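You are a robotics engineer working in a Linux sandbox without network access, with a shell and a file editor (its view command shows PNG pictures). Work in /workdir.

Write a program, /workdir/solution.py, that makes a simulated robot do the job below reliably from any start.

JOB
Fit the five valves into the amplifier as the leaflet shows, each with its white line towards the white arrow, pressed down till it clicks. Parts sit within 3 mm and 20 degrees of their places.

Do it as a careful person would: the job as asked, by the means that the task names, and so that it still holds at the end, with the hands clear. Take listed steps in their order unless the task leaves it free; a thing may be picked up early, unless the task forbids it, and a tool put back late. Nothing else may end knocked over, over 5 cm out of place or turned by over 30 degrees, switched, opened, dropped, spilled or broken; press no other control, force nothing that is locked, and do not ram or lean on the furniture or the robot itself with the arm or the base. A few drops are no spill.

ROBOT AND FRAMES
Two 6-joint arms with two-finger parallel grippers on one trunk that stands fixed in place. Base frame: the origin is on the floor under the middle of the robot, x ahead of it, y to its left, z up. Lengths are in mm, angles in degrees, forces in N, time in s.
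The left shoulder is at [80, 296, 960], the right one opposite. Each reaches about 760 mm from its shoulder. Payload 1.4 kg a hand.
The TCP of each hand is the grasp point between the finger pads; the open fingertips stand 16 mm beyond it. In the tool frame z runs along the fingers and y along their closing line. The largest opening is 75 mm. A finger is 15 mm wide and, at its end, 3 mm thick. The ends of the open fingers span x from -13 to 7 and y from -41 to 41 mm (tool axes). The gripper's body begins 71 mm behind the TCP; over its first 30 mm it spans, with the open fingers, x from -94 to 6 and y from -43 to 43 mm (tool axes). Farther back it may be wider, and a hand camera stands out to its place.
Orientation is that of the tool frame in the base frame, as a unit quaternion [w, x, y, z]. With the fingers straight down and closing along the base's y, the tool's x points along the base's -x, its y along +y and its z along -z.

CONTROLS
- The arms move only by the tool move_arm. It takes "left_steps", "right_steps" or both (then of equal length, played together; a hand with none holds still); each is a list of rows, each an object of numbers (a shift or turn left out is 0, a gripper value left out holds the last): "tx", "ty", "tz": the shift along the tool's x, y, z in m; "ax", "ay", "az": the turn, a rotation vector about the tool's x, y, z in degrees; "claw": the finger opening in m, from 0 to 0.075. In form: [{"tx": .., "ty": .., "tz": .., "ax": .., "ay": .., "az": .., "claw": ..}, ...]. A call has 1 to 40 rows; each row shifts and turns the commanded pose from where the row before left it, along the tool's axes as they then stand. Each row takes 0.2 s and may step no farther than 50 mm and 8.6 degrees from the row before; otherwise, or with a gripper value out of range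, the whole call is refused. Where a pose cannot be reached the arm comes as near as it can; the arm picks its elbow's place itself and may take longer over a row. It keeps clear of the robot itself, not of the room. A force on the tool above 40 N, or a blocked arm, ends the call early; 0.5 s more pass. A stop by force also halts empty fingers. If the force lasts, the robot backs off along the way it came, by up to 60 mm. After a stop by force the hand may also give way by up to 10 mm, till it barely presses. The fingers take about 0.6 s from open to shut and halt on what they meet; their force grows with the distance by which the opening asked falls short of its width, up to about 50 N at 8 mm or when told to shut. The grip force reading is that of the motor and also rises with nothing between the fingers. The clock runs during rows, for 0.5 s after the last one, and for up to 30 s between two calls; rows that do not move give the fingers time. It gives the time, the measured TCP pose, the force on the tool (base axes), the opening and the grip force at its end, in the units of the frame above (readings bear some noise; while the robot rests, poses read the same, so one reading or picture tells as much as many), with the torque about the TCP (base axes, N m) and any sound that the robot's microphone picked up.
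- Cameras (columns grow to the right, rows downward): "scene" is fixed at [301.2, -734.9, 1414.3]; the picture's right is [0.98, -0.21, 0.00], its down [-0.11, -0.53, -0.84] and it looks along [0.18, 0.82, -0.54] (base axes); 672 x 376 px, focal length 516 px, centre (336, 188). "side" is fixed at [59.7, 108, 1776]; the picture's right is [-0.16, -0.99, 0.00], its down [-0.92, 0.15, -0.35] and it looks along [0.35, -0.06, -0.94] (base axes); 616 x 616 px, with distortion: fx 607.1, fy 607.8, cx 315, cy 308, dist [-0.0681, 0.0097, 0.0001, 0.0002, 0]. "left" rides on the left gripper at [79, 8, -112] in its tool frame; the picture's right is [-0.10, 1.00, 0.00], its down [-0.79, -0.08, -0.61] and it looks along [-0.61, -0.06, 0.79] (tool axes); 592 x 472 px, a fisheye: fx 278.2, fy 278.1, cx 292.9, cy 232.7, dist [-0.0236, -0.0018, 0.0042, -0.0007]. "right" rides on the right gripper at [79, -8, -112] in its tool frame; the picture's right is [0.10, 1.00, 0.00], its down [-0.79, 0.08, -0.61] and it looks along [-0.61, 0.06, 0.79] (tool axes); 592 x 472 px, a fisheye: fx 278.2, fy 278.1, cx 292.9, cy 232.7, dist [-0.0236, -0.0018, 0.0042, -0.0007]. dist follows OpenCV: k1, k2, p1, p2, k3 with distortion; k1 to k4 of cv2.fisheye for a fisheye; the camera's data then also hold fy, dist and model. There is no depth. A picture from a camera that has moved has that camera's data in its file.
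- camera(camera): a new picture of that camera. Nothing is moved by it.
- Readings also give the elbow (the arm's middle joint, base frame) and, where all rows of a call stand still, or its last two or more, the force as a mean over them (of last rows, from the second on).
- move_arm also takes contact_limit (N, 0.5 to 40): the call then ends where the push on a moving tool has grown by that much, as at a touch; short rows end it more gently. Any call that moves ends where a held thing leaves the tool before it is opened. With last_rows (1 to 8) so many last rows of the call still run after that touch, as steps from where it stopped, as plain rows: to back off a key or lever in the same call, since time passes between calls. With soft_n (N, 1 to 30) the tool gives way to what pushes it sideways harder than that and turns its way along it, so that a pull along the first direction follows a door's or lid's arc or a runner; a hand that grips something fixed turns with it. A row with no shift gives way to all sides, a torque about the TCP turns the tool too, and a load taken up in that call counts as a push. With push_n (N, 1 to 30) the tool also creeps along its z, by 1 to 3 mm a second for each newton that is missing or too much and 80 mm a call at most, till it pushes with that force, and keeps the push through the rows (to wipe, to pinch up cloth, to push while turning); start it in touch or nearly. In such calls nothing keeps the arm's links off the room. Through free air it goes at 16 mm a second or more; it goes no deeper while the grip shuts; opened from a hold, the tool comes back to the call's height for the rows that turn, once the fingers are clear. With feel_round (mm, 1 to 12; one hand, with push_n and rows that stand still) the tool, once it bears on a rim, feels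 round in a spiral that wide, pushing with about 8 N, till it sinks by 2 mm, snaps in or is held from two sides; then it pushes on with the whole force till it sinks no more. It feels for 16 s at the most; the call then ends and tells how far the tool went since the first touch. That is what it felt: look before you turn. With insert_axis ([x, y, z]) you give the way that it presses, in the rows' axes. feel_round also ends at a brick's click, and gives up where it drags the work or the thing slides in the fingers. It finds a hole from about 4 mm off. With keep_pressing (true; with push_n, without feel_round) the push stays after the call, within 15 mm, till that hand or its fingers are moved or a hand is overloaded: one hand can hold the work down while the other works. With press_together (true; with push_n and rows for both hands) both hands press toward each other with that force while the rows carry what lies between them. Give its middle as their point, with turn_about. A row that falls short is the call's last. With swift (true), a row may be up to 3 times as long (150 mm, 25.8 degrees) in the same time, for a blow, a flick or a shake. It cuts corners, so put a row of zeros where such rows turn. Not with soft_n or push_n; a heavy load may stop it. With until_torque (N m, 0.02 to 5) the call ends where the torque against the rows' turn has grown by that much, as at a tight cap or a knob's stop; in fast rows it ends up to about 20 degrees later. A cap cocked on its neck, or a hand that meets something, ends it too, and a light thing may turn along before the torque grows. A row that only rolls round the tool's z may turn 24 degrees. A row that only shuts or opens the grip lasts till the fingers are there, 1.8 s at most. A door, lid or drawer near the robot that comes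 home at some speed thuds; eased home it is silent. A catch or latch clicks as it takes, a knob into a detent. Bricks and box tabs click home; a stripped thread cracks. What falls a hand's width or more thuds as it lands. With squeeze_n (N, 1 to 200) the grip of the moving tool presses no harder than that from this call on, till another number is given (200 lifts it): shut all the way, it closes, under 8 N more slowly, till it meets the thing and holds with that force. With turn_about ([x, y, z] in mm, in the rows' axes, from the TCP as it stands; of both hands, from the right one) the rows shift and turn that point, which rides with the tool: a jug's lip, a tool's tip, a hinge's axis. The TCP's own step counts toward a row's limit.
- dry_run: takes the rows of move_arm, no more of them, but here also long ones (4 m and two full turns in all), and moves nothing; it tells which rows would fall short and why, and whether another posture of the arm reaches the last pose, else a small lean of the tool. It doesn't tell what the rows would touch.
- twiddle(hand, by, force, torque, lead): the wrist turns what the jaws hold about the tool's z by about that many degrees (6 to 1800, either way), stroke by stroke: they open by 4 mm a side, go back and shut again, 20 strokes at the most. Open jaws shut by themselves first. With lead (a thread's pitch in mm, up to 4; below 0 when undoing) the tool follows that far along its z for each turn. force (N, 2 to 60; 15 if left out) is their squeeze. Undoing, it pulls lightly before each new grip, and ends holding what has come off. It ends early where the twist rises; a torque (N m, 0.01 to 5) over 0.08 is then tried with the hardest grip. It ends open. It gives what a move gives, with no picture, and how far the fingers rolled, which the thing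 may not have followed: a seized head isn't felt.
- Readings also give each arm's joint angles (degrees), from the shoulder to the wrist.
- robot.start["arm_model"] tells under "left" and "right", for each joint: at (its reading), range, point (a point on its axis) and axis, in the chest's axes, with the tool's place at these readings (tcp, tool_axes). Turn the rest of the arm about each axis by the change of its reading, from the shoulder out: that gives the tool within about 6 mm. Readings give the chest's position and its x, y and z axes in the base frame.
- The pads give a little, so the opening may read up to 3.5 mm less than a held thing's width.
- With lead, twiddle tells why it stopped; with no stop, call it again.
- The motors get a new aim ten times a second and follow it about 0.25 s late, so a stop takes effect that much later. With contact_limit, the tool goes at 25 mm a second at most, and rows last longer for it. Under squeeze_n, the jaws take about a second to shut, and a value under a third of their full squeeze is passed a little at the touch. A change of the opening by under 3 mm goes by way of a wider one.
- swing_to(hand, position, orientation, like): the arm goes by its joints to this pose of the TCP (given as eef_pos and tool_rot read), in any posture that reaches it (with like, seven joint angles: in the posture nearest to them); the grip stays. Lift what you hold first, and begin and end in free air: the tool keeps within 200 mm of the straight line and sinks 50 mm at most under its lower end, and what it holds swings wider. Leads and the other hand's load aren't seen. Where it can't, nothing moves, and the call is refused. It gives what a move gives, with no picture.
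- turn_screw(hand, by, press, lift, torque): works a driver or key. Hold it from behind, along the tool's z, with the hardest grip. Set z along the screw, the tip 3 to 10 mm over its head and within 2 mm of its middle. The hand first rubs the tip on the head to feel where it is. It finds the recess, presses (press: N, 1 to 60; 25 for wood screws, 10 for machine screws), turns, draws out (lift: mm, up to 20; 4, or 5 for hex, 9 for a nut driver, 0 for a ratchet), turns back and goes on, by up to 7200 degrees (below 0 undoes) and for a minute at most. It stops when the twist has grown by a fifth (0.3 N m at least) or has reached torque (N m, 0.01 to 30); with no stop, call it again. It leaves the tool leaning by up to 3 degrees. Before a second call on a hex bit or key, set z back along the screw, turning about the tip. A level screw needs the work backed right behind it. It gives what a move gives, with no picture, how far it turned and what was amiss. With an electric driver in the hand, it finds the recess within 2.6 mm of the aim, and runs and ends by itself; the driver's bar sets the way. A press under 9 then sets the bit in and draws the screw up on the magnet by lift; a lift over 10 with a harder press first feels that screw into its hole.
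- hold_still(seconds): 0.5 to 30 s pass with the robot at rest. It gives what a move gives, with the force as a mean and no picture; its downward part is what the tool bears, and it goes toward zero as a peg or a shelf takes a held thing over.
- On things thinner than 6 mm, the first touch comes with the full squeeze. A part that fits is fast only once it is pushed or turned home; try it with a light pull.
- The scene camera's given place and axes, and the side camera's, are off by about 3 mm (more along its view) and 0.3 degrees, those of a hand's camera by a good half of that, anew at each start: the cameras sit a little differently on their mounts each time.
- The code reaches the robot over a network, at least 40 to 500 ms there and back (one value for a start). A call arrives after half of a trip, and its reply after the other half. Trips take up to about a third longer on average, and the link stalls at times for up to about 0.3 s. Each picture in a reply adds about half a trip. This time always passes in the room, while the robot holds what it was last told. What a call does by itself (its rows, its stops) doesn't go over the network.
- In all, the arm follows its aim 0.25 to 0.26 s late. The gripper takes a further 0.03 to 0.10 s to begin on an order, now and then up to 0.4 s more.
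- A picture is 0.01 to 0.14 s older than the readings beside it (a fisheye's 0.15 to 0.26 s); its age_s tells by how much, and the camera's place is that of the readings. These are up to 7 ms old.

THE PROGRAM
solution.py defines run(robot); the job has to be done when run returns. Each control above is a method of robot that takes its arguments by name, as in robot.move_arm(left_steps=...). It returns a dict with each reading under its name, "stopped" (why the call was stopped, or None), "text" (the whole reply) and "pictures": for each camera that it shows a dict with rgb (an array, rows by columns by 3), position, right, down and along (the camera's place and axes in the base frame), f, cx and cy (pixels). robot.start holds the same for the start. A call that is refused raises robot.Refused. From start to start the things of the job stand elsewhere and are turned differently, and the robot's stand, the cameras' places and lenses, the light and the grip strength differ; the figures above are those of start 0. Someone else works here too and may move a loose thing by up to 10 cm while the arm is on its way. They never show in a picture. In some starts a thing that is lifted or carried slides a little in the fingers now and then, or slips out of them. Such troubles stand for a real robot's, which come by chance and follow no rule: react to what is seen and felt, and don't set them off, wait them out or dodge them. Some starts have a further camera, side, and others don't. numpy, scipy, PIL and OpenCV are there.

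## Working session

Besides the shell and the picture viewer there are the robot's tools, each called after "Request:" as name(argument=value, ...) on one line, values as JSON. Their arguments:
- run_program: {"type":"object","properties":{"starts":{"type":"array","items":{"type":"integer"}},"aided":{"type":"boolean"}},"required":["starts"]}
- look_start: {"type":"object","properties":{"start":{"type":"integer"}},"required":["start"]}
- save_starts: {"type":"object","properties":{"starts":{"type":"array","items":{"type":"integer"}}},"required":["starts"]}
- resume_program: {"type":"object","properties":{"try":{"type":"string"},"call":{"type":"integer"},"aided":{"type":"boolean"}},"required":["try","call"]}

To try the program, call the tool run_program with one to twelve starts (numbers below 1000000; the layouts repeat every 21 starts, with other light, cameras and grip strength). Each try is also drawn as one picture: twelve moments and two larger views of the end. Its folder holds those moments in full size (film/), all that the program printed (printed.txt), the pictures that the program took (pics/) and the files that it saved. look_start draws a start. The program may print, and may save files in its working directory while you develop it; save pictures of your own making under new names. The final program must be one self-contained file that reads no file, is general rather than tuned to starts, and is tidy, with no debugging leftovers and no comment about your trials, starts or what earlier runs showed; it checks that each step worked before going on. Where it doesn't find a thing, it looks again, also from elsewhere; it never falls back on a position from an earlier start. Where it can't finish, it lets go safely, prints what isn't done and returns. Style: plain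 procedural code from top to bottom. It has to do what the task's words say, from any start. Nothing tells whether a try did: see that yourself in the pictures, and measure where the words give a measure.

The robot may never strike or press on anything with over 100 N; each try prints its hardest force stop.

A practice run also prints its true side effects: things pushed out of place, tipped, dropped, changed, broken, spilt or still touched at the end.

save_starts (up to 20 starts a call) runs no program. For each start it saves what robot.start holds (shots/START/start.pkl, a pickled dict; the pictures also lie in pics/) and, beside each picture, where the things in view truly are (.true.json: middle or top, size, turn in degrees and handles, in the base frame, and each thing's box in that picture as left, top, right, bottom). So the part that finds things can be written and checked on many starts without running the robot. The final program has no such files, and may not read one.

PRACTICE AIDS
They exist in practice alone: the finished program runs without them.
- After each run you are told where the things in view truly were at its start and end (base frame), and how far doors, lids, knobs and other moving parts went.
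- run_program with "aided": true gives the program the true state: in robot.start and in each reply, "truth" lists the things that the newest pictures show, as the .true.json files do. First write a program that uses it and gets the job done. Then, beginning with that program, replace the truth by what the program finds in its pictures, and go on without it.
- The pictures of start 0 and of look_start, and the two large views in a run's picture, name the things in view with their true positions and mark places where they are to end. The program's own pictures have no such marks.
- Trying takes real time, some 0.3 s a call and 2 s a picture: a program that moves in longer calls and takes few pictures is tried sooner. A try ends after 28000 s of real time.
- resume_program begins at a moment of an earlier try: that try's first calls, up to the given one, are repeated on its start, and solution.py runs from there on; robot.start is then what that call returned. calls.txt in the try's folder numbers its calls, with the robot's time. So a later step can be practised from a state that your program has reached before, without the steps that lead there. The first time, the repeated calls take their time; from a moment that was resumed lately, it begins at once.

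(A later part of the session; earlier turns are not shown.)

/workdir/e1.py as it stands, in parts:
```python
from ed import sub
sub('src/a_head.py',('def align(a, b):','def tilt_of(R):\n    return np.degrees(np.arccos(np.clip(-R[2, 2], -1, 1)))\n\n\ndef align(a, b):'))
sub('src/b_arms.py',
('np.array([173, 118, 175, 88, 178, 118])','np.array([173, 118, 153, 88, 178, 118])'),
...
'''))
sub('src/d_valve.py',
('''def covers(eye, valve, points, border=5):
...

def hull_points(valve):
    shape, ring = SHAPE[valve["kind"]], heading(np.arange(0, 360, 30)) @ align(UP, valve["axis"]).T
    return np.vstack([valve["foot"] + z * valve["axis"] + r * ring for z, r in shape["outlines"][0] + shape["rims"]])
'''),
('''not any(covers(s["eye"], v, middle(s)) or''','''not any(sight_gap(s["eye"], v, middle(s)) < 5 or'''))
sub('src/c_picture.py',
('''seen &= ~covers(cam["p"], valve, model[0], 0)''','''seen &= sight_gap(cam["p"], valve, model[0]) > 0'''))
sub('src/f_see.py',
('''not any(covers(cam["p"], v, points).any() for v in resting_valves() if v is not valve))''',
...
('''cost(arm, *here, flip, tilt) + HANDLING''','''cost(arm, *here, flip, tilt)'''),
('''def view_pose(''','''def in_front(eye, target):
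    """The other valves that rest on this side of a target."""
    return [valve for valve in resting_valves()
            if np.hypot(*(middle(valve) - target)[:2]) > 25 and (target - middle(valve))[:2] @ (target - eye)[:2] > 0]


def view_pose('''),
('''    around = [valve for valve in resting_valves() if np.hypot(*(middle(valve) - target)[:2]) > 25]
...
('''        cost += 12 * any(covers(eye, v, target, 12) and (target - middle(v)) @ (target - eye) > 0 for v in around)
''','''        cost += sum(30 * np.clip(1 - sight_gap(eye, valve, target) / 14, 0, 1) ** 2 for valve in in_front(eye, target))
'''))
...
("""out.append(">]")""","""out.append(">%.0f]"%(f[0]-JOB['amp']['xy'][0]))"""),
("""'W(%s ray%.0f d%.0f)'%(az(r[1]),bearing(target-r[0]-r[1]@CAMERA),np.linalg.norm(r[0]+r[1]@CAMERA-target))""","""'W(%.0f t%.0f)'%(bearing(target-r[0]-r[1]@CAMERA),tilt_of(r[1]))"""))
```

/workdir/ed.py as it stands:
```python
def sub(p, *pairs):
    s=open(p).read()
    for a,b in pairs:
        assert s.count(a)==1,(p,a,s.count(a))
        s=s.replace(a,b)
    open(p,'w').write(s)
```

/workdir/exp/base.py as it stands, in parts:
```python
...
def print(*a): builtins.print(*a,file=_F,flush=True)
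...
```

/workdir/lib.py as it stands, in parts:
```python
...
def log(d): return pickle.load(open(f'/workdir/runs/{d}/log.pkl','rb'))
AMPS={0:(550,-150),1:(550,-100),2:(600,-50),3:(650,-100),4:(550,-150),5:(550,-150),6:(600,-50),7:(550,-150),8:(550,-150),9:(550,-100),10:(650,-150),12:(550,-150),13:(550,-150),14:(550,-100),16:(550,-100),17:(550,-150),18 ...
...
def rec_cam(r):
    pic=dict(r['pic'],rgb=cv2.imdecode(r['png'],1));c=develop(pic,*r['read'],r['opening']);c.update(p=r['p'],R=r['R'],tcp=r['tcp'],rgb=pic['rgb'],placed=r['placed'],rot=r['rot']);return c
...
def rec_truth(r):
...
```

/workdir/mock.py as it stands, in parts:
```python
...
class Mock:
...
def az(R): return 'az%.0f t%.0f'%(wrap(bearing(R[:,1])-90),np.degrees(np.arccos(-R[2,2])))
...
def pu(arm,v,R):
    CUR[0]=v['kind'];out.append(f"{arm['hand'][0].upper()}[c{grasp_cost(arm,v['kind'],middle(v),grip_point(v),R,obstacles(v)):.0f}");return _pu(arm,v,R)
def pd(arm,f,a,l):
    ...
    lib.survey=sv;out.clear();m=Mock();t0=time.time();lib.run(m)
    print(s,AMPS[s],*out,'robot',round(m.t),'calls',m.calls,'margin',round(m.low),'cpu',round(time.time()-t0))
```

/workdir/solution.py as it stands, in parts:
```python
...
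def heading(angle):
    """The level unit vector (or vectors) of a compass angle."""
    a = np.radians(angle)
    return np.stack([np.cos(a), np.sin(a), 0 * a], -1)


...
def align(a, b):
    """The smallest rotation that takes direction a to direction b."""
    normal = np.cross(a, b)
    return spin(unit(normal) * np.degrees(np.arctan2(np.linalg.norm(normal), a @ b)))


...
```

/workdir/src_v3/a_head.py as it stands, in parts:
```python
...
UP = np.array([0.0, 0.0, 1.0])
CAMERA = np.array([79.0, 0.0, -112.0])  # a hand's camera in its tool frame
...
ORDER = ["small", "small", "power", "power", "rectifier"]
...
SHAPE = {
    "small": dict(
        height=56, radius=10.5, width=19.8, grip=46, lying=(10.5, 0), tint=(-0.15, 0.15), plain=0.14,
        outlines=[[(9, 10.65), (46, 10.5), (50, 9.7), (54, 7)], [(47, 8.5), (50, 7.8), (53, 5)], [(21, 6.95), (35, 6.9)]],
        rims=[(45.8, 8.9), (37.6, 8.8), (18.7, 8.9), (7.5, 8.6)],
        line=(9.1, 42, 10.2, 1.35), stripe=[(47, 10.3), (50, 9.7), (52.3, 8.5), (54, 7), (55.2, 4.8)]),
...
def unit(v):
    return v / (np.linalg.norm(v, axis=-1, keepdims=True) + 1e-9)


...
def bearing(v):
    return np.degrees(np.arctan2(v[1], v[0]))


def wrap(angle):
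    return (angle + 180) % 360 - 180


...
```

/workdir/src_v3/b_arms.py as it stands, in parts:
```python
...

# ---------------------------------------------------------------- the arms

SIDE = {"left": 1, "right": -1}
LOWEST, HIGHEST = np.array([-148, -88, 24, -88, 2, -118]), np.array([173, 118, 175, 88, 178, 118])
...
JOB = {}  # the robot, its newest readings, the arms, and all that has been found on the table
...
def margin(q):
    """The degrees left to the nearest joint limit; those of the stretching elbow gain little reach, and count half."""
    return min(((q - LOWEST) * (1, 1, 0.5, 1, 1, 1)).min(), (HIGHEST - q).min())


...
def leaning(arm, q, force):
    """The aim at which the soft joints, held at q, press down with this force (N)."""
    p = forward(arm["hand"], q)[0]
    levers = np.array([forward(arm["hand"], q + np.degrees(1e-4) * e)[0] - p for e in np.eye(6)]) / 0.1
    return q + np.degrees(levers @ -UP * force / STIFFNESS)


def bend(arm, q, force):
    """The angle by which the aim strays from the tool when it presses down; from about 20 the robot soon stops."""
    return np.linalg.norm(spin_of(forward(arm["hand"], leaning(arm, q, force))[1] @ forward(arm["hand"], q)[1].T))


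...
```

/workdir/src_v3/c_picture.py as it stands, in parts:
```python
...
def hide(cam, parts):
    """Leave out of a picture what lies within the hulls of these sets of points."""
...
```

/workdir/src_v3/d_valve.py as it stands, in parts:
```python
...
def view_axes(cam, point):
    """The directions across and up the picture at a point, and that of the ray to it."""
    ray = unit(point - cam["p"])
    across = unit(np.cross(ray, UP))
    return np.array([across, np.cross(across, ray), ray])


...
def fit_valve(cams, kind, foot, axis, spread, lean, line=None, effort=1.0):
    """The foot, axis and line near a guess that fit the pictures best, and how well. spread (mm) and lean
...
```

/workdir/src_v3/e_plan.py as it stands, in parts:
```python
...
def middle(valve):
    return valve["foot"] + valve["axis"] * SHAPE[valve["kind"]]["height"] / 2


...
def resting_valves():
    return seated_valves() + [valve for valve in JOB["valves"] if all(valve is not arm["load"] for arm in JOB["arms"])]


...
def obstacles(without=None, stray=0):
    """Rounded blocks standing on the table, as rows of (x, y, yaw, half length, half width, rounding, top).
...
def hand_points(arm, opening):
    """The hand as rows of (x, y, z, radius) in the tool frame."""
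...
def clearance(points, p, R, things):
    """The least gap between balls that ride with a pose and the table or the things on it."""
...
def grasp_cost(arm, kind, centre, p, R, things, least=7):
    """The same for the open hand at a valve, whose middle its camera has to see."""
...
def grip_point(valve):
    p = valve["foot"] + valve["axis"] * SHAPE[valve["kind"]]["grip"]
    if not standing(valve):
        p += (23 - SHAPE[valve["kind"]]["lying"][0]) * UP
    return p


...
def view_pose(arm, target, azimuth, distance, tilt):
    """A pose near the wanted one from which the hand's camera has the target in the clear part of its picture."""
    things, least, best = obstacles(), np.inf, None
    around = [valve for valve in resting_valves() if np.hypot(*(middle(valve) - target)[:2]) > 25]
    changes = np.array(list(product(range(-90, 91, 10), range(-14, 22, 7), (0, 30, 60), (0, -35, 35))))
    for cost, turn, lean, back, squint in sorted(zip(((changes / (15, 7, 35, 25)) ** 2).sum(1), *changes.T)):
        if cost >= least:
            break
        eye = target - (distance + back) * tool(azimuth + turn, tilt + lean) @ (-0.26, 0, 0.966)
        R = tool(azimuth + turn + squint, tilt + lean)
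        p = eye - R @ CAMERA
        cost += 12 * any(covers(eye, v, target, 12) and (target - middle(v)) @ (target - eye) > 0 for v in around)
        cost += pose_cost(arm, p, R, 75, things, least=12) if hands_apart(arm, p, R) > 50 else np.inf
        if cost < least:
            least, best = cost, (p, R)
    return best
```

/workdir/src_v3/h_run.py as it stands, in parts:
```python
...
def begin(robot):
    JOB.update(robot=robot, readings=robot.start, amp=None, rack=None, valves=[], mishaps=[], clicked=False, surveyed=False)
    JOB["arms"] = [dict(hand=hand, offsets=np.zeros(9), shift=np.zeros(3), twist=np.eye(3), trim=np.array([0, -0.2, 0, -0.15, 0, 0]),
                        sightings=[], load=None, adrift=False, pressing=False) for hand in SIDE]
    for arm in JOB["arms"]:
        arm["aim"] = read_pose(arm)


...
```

```bash
cd /workdir; python3 - <<'E'
b=open('src/b_arms.py').read();i=b.index('\n\n# ---------------------------------------------------------------- the arms')
al=b[:i].strip('\n')
open('src/b_arms.py','w').write(b[i:].replace('\n\n# ----','\n\n# ----',1))
a=open('src/a_head.py').read().rstrip('\n')
open('src/a_head.py','w').write(a+'\n\n\n'+al+'\n')
E
python3 e1.py; grep -n 'covers\|HANDLING\|mishap' src/*.py; tail -12 src/a_head.py; head -5 src/b_arms.py
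python3 - <<'E'
from ed import sub
sub('/workdir/mock.py',("""out.append(f"{arm['hand'][0].upper()}[c{grasp_cost(arm,v['kind'],middle(v),grip_point(v),R,obstacles(v)):.0f}")""","""out.append(f"{arm['hand'][0].upper()}{grasp_cost(arm,v['kind'],middle(v),grip_point(v),R,obstacles(v))-5:.0f}")"""),
("""f"> V{i+1} {az(R)} ln{wrap(bearing(line)-180):.0f} gap{clearance(hand_points(arm,SHAPE[ORDER[i]]['width']+6),p,R,obstacles()):.0f} b{bend(arm,q,14):.0f} m{margin(leaning(arm,q,24)):.0f} e{q[2]:.0f}]\"""","""f"V{i+1}(t{tilt_of(R):.0f} n{wrap(bearing(line)-180):.0f} b{bend(arm,q,14):.0f} e{q[2]:.0f})\""""),
("'W(%.0f t%.0f)'%(bearing(target-r[0]-r[1]@CAMERA),tilt_of(r[1]))","'W%.0f|'%bearing(target-r[0]-r[1]@CAMERA)"),
("""print(s,AMPS[s],*out,'robot',round(m.t),'calls',m.calls,'margin',round(m.low),'cpu',round(time.time()-t0))""","""print(s,''.join(out),round(m.t),'cpu',round(time.time()-t0))"""))
E
export OMP_NUM_THREADS=1; (python3 mock.py 0 1 2 3 4 5 6 7 8 9 > m_a.txt 2>&1 &  python3 mock.py 10 11 12 13 14 15 16 17 18 19 20 > m_b.txt 2>&1; wait); cat m_a.txt m_b.txt | grep -v 'All five' | cut -c1-320
```

```text
def azimuth_of(R):
    return bearing(R[:, 1]) - 90


def tilt_of(R):
    return np.degrees(np.arccos(np.clip(-R[2, 2], -1, 1)))


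def align(a, b):
    """The smallest rotation that takes direction a to direction b."""
    normal = np.cross(a, b)
    return spin(unit(normal) * np.degrees(np.arctan2(np.linalg.norm(normal), a @ b)))


# ---------------------------------------------------------------- the arms

SIDE = {"left": 1, "right": -1}
0 R0V1(t30 n0 b14 e70)W-69|L0>-140]R0V2(t30 n0 b14 e80)W-54|L0>-105]R0V3(t30 n0 b15 e84)W-62|L0>-175]R2>-105]R0V4(t30 n0 b14 e89)W-60|L0>-105]R0V5(t30 n0 b14 e92)W-53| 519 cpu 38
1 R0V1(t35 n0 b16 e67)W-85|L0V2(t35 n0 b17 e61)W50|L0>-105]R0V3(t30 n0 b15 e78)W-45|L0>-140]R0V4(t30 n0 b14 e84)W-53|L0>-105]R0V5(t30 n0 b14 e89)W-60| 433 cpu 30
2 L0V1(t35 n0 b17 e62)W59|L0V2(t45 n0 b19 e62)W74|L0V3(t50 n0 b21 e62)W59|L0>-105]R0V4(t35 n0 b17 e67)W-58|L0>-140]R0V5(t30 n0 b15 e65)W-54| 363 cpu 24
3 L0V1(t55 n0 b23 e61)W68|L2>-140]R0V2(t45 n0 b21 e58)W-57|R1V3(t45 n0 b20 e60)W-46|L0>-140]R0V4(t40 n0 b19 e63)W-53|L0>-105]R0V5(t35 n0 b17 e58)W-55| 425 cpu 33
4 R0V1(t30 n0 b15 e72)W-80|L0>-105]R0V2(t30 n0 b14 e79)W-55|L0>-105]R0V3(t30 n0 b15 e84)W-62|L0>-105]R0V4(t30 n0 b14 e89)W-60|L0>-105]R0V5(t30 n0 b14 e92)W-59| 469 cpu 35
5 R0V1(t30 n0 b14 e70)W-69|R2V2(t45 n0 b19 e102)W-54|R0V3(t30 n0 b15 e84)W-44|L1>-105]R0V4(t30 n0 b14 e89)W-55|L2>-93]L0>-105]R0V5(t30 n0 b14 e92)W-60| 472 cpu 41
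6 L0V1(t35 n0 b17 e62)W59|L1V2(t40 n-2 b18 e54)W72|L0V3(t45 n0 b21 e58)W61|L0>-107]L2>-105]R0V4(t35 n0 b17 e67)W-60|L0>-105]R0V5(t30 n0 b15 e65)W-58| 412 cpu 28
7 R0V1(t30 n0 b14 e71)W-85|L0V2(t40 n0 b19 e54)W60|R0V3(t30 n0 b14 e84)W-60|L0>-105]R0V4(t30 n0 b14 e89)W-60|L0>-105]R0V5(t30 n0 b14 e92)W-61| 399 cpu 29
8 R0V1(t30 n0 b15 e74)W-63|L0>-105]R0V2(t30 n0 b15 e81)W-48|L0>-105]R0V3(t30 n0 b15 e84)W-62|L0>-105]R0V4(t30 n0 b14 e89)W-53|R0>-105]R0V5(t30 n0 b14 e92)W-61| 470 cpu 36
9 L0V1(t35 n0 b16 e67)W85|L2V2(t35 n0 b17 e61)W50|R2V3(t35 n0 b16 e85)W-54|L0>-105]R0V4(t30 n0 b15 e85)W-58|L0>-105]R0V5(t30 n0 b14 e89)W-60| 382 cpu 27
10 R0V1(t45 n0 b20 e57)W-65|L0>-105]R0V2(t40 n0 b19 e58)W-50|L0>-105]R0V3(t40 n0 b19 e62)W-43|L0>-105]R0V4(t35 n0 b17 e58)W-54|L0>-105]R0V5(t35 n0 b17 e61)W-50| 465 cpu 32
11 R2V1(t45 n0 b21 e60)W-55|L1>-105]R0V2(t40 n0 b19 e58)W-50|L0>-140]R0V3(t40 n0 b19 e59)W-55|L0>-105]R0V4(t35 n0 b17 e58)W-53|L0>-140]R0V5(t35 n0 b17 e61)W-50| 464 cpu 29
12 R1V1(t30 n0 b15 e73)W-77|R2V2(t45 n0 b19 e102)W-52|L0>-140]R0V3(t30 n0 b14 e84)W-61|L0>-105]R0V4(t30 n0 b14 e89)W-60|R0>-105]R0V5(t30 n0 b14 e92)W-60| 446 cpu 35
13 R0V1(t30 n0 b15 e72)W-80|R2V2(t40 n-2 b18 e94)W-47|L0>-140]R0V3(t30 n0 b15 e84)W-44|L0>-105]R0V4(t30 n0 b14 e89)W-52|R2V5(t45 n0 b19 e112)W-61| 416 cpu 36
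14 R0V1(t35 n0 b17 e70)W-77|L0V2(t35 n0 b17 e61)W58|L0>-105]R0V3(t30 n0 b15 e78)W-62|L0>-140]R0V4(t30 n0 b14 e84)W-53|L0>-105]R0V5(t30 n0 b14 e89)W-61| 429 cpu 33
15 L1V1(t35 n0 b17 e58)W57|L0V2(t50 n-2 b19 e56)W70|R2V3(t35 n0 b16 e91)W-64|L0>-105]R0V4(t30 n0 b14 e89)W-52|R2V5(t20 n0 b11 e76)W-55| 356 cpu 28
16 L0V1(t35 n0 b15 e61)W75|L0V2(t40 n0 b17 e59)W70|R1V3(t30 n0 b14 e74)W-62|R1V4(t40 n0 b18 e98)W-57|L0>-105]R0V5(t30 n0 b14 e89)W-60| 343 cpu 30
17 R0V1(t35 n0 b17 e83)W-63|L0>-105]R0V2(t30 n0 b15 e81)W-48|L0>-105]R0V3(t30 n0 b14 e84)W-57|L0>-140]R0V4(t30 n0 b14 e89)W-54|L0>-105]R0V5(t30 n0 b14 e92)W-54| 469 cpu 33
18 R0V1(t45 n0 b20 e58)W-64|L1>-140]R0V2(t40 n0 b19 e58)W-49|L0>-140]R0V3(t40 n0 b19 e59)W-64|L0>-140]R0V4(t35 n0 b17 e58)W-58|R0>-140]R0V5(t35 n0 b17 e61)W-49| 475 cpu 34
19 L0V1(t35 n0 b16 e64)W71|L2V2(t40 n0 b18 e67)W76|R1V3(t35 n2 b14 e73)W-61|R0>-140]R0V4(t30 n0 b14 e84)W-52|L0>-105]R0V5(t30 n0 b14 e89)W-60| 387 cpu 31
20 R3V1(t30 n0 b14 e67)W-75|L0V2(t40 n0 b19 e56)W50|L0>-140]R0V3(t30 n0 b14 e84)W-57|L0>-140]R0V4(t30 n0 b14 e89)W-56|L0>-105]R0V5(t30 n0 b14 e92)W-55| 432 cpu 26
```

```bash
cd /workdir; sed -i 's|1 - sight_gap(eye, valve, target) / 14|1 - sight_gap(eye, valve, target) / 17|' src/e_plan.py; cat > t49.py <<'E'
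from lib import *
import mock,lib
from collections import defaultdict
m=mock.Mock();begin(m);res=defaultdict(list)
for d in sys.argv[1:]:
    L=log(d);cnt=defaultdict(int)
    for a,b in zip(L,L[1:]):
        if a['load'] and not b['load'] and a['hand']!=b['hand'] and 'see_load' in b['by'] and a['placed'] and b['placed']:
            cnt[a['filled']]+=1
            if cnt[a['filled']]>(12 if d.endswith('183') and a['filled']==1 else 4): continue
            T=[v for v in rec_truth(a) if v['kind']==a['load']];v=min(T,key=lambda v:np.linalg.norm(v['centre']-a['tcp']))
            JOB['amp']=a['amp'];k=a['load'];JOB['valves']=[x for x in a['valves'] if np.linalg.norm(middle(x)-a['tcp'])>1e9]
            f,ax,l=a['grasp'];f=a['tcp']+a['rot']@f;ax=a['rot']@ax;l=a['rot']@l
            if np.linalg.norm(f+ax*SHAPE[k]['height']/2-v['centre'])>6 or ax[2]<.99: ax=UP;f=v['centre']-UP*SHAPE[k]['height']/2+(2,0,-1);l=unit(l*(1,1,0))
            row=[]
            for mask in (0,1):
                cams=[rec_cam(a),rec_cam(b)]
                if mask:
                    for cam in cams: hide(cam,[hull_points(x) for x in in_front(cam['p'],f) if sight_gap(cam['p'],x,f+20*ax)<40])
                V=view_axes(cams[0],a['tcp']);F,A,_,s=fit_valve(cams,k,f,ax,V*[[1.5],[1.5],[2]],V*[[2.6],[2],[2]],l)
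                x,y,z=a['rot'].T;F2,A2,_,s2=fit_valve(cams,k,f,ax,np.array([6*x,1.5*y,6*z]),np.array([x,8*y,z]),l)
                row+=[*(F+A*SHAPE[k]['height']/2-v['centre']),np.degrees(np.arccos(A[2]))-v['tilt'] if 'tilt' in v else 0,s,s2,np.linalg.norm(F2+A2*SHAPE[k]['height']/2-v['centre'])]
            res[d[-3:],a['filled']+1].append(row)
np.set_printoptions(precision=2,suppress=True,linewidth=170)
for k,r in res.items():
    r=np.array(r)
    if np.abs(r[:,:7]-r[:,7:]).max()>1e-6: print(k,len(r),'x %.1f±%.1f z %.1f s %.2f slid %.2f e%.1f | x %.1f±%.1f z %.1f s %.2f slid %.2f e%.1f'%(r[:,0].mean(),r[:,0].std(),r[:,2].mean(),r[:,4].mean(),r[:,5].mean(),r[:,6].mean(),r[:,7].mean(),r[:,7].std(),r[:,9].mean(),r[:,11].mean(),r[:,12].mean(),r[:,13].mean()))
E
export OMP_NUM_THREADS=1; python3 t49.py 025_start183 025_start170 025_start171 025_start172 > m_a.txt 2>&1 & python3 t49.py 025_start173 025_start174 025_start179 025_start186 > m_b.txt 2>&1; wait; cat m_a.txt m_b.txt
```

```text
('183', 2) 12 x 2.5±1.0 z -1.8 s 0.26 slid 0.27 e4.9 | x 3.9±1.9 z -2.5 s 0.27 slid 0.28 e5.0
('183', 3) 4 x 1.6±0.4 z -0.9 s 0.41 slid 0.41 e2.0 | x 1.7±0.4 z -0.9 s 0.40 slid 0.40 e2.0
('183', 4) 4 x 2.0±0.3 z -1.1 s 0.41 slid 0.41 e2.3 | x 2.0±0.4 z -1.1 s 0.41 slid 0.41 e2.3
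('183', 5) 3 x 2.4±0.5 z -0.4 s 0.38 slid 0.38 e2.4 | x 2.6±0.6 z -0.5 s 0.38 slid 0.38 e2.7
('170', 4) 4 x 1.2±0.4 z -1.0 s 0.43 slid 0.43 e1.6 | x 1.2±0.4 z -1.0 s 0.43 slid 0.43 e1.6
('170', 5) 4 x 1.8±0.3 z -1.5 s 0.41 slid 0.41 e2.4 | x 1.7±0.4 z -1.4 s 0.41 slid 0.41 e2.3
('171', 2) 4 x 1.0±0.2 z -0.1 s 0.39 slid 0.39 e1.1 | x 1.0±0.2 z -0.1 s 0.39 slid 0.39 e1.1
('171', 4) 4 x 1.4±0.2 z -0.9 s 0.42 slid 0.42 e1.7 | x 1.5±0.3 z -0.9 s 0.42 slid 0.41 e1.7
('171', 5) 4 x 1.4±0.8 z -1.6 s 0.40 slid 0.40 e2.1 | x 1.4±0.7 z -1.6 s 0.39 slid 0.39 e2.2
('172', 3) 4 x 1.4±0.3 z -1.0 s 0.43 slid 0.43 e1.8 | x 1.5±0.3 z -1.1 s 0.41 slid 0.41 e1.9
('172', 4) 4 x 0.9±0.2 z -0.6 s 0.38 slid 0.38 e1.1 | x 1.0±0.3 z -0.7 s 0.36 slid 0.36 e1.3
('173', 2) 4 x 0.9±0.5 z -0.8 s 0.34 slid 0.34 e1.3 | x 0.9±0.5 z -0.8 s 0.34 slid 0.34 e1.3
('173', 4) 4 x 1.4±0.2 z -0.7 s 0.41 slid 0.41 e1.6 | x 1.5±0.2 z -0.7 s 0.41 slid 0.41 e1.6
('174', 4) 4 x 1.5±0.5 z -1.1 s 0.44 slid 0.44 e1.9 | x 1.5±0.5 z -1.1 s 0.44 slid 0.44 e1.9
('174', 5) 4 x 1.6±0.2 z -1.7 s 0.40 slid 0.40 e2.5 | x 1.5±0.2 z -1.7 s 0.41 slid 0.41 e2.5
('179', 3) 4 x 1.7±0.2 z -1.1 s 0.43 slid 0.43 e2.0 | x 1.7±0.3 z -1.2 s 0.42 slid 0.42 e2.1
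('179', 4) 4 x 1.9±0.1 z -1.2 s 0.44 slid 0.44 e2.2 | x 2.0±0.1 z -1.3 s 0.43 slid 0.43 e2.3
('186', 2) 4 x 0.9±0.2 z -0.7 s 0.38 slid 0.38 e1.2 | x 1.0±0.2 z -0.7 s 0.38 slid 0.38 e1.2
('186', 4) 4 x 1.1±0.2 z -0.9 s 0.46 slid 0.46 e1.4 | x 1.1±0.2 z -0.9 s 0.45 slid 0.45 e1.6
('186', 5) 4 x 1.4±0.3 z -1.1 s 0.42 slid 0.42 e1.9 | x 1.4±0.3 z -1.1 s 0.41 slid 0.41 e1.9
```

```bash
cd /workdir; python3 - <<'E'
from ed import sub
sub('src/f_see.py',('''    for cam in cams:
        hide(cam, [hull_points(valve) for valve in in_front(cam["p"], foot) if sight_gap(cam["p"], valve, foot + 20 * axis) < 40])
''',''))
sub('src/d_valve.py',('''

def hull_points(valve):
    shape, ring = SHAPE[valve["kind"]], heading(np.arange(0, 360, 30)) @ align(UP, valve["axis"]).T
    return np.vstack([valve["foot"] + z * valve["axis"] + r * ring for z, r in shape["outlines"][0] + shape["rims"]])
''',''))
sub('src/e_plan.py',('''def in_front(eye, target):
    """The other valves that rest on this side of a target."""
    return [valve for valve in resting_valves()
            if np.hypot(*(middle(valve) - target)[:2]) > 25 and (target - middle(valve))[:2] @ (target - eye)[:2] > 0]


''',''),
('''    changes = np.array(list(product(''','''    around = [valve for valve in resting_valves() if np.hypot(*(middle(valve) - target)[:2]) > 25]
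    changes = np.array(list(product('''),
('''        cost += sum(30 * np.clip(1 - sight_gap(eye, valve, target) / 17, 0, 1) ** 2 for valve in in_front(eye, target))
''','''        cost += sum(30 * np.clip(1 - sight_gap(eye, valve, target) / 17, 0, 1) ** 2
                    for valve in around if (target - middle(valve)) @ (target - eye) > 0)
'''))
E
OMP_NUM_THREADS=1 python3 mock.py 5 15 | cut -c1-300; ./build.sh exp/dbg.py; python3 -m pyflakes solution.py 2>&1 | head
```

```text
All five valves have clicked home.
5 R0V1(t30 n0 b14 e70)W-69|R2V2(t45 n0 b19 e102)W-34|R0V3(t30 n0 b15 e84)W-44|L1>-105]R0V4(t30 n0 b14 e89)W-55|L2>-93]L0>-105]R0V5(t30 n0 b14 e92)W-50| 474 cpu 38
All five valves have clicked home.
15 L1V1(t35 n0 b17 e58)W57|L0V2(t50 n-2 b19 e56)W70|R2V3(t35 n0 b16 e91)W-64|L0>-105]R0V4(t30 n0 b14 e89)W-52|R2V5(t20 n0 b11 e76)W-55| 355 cpu 23
1535 solution.py
python3.13: No module named pyflakes
```

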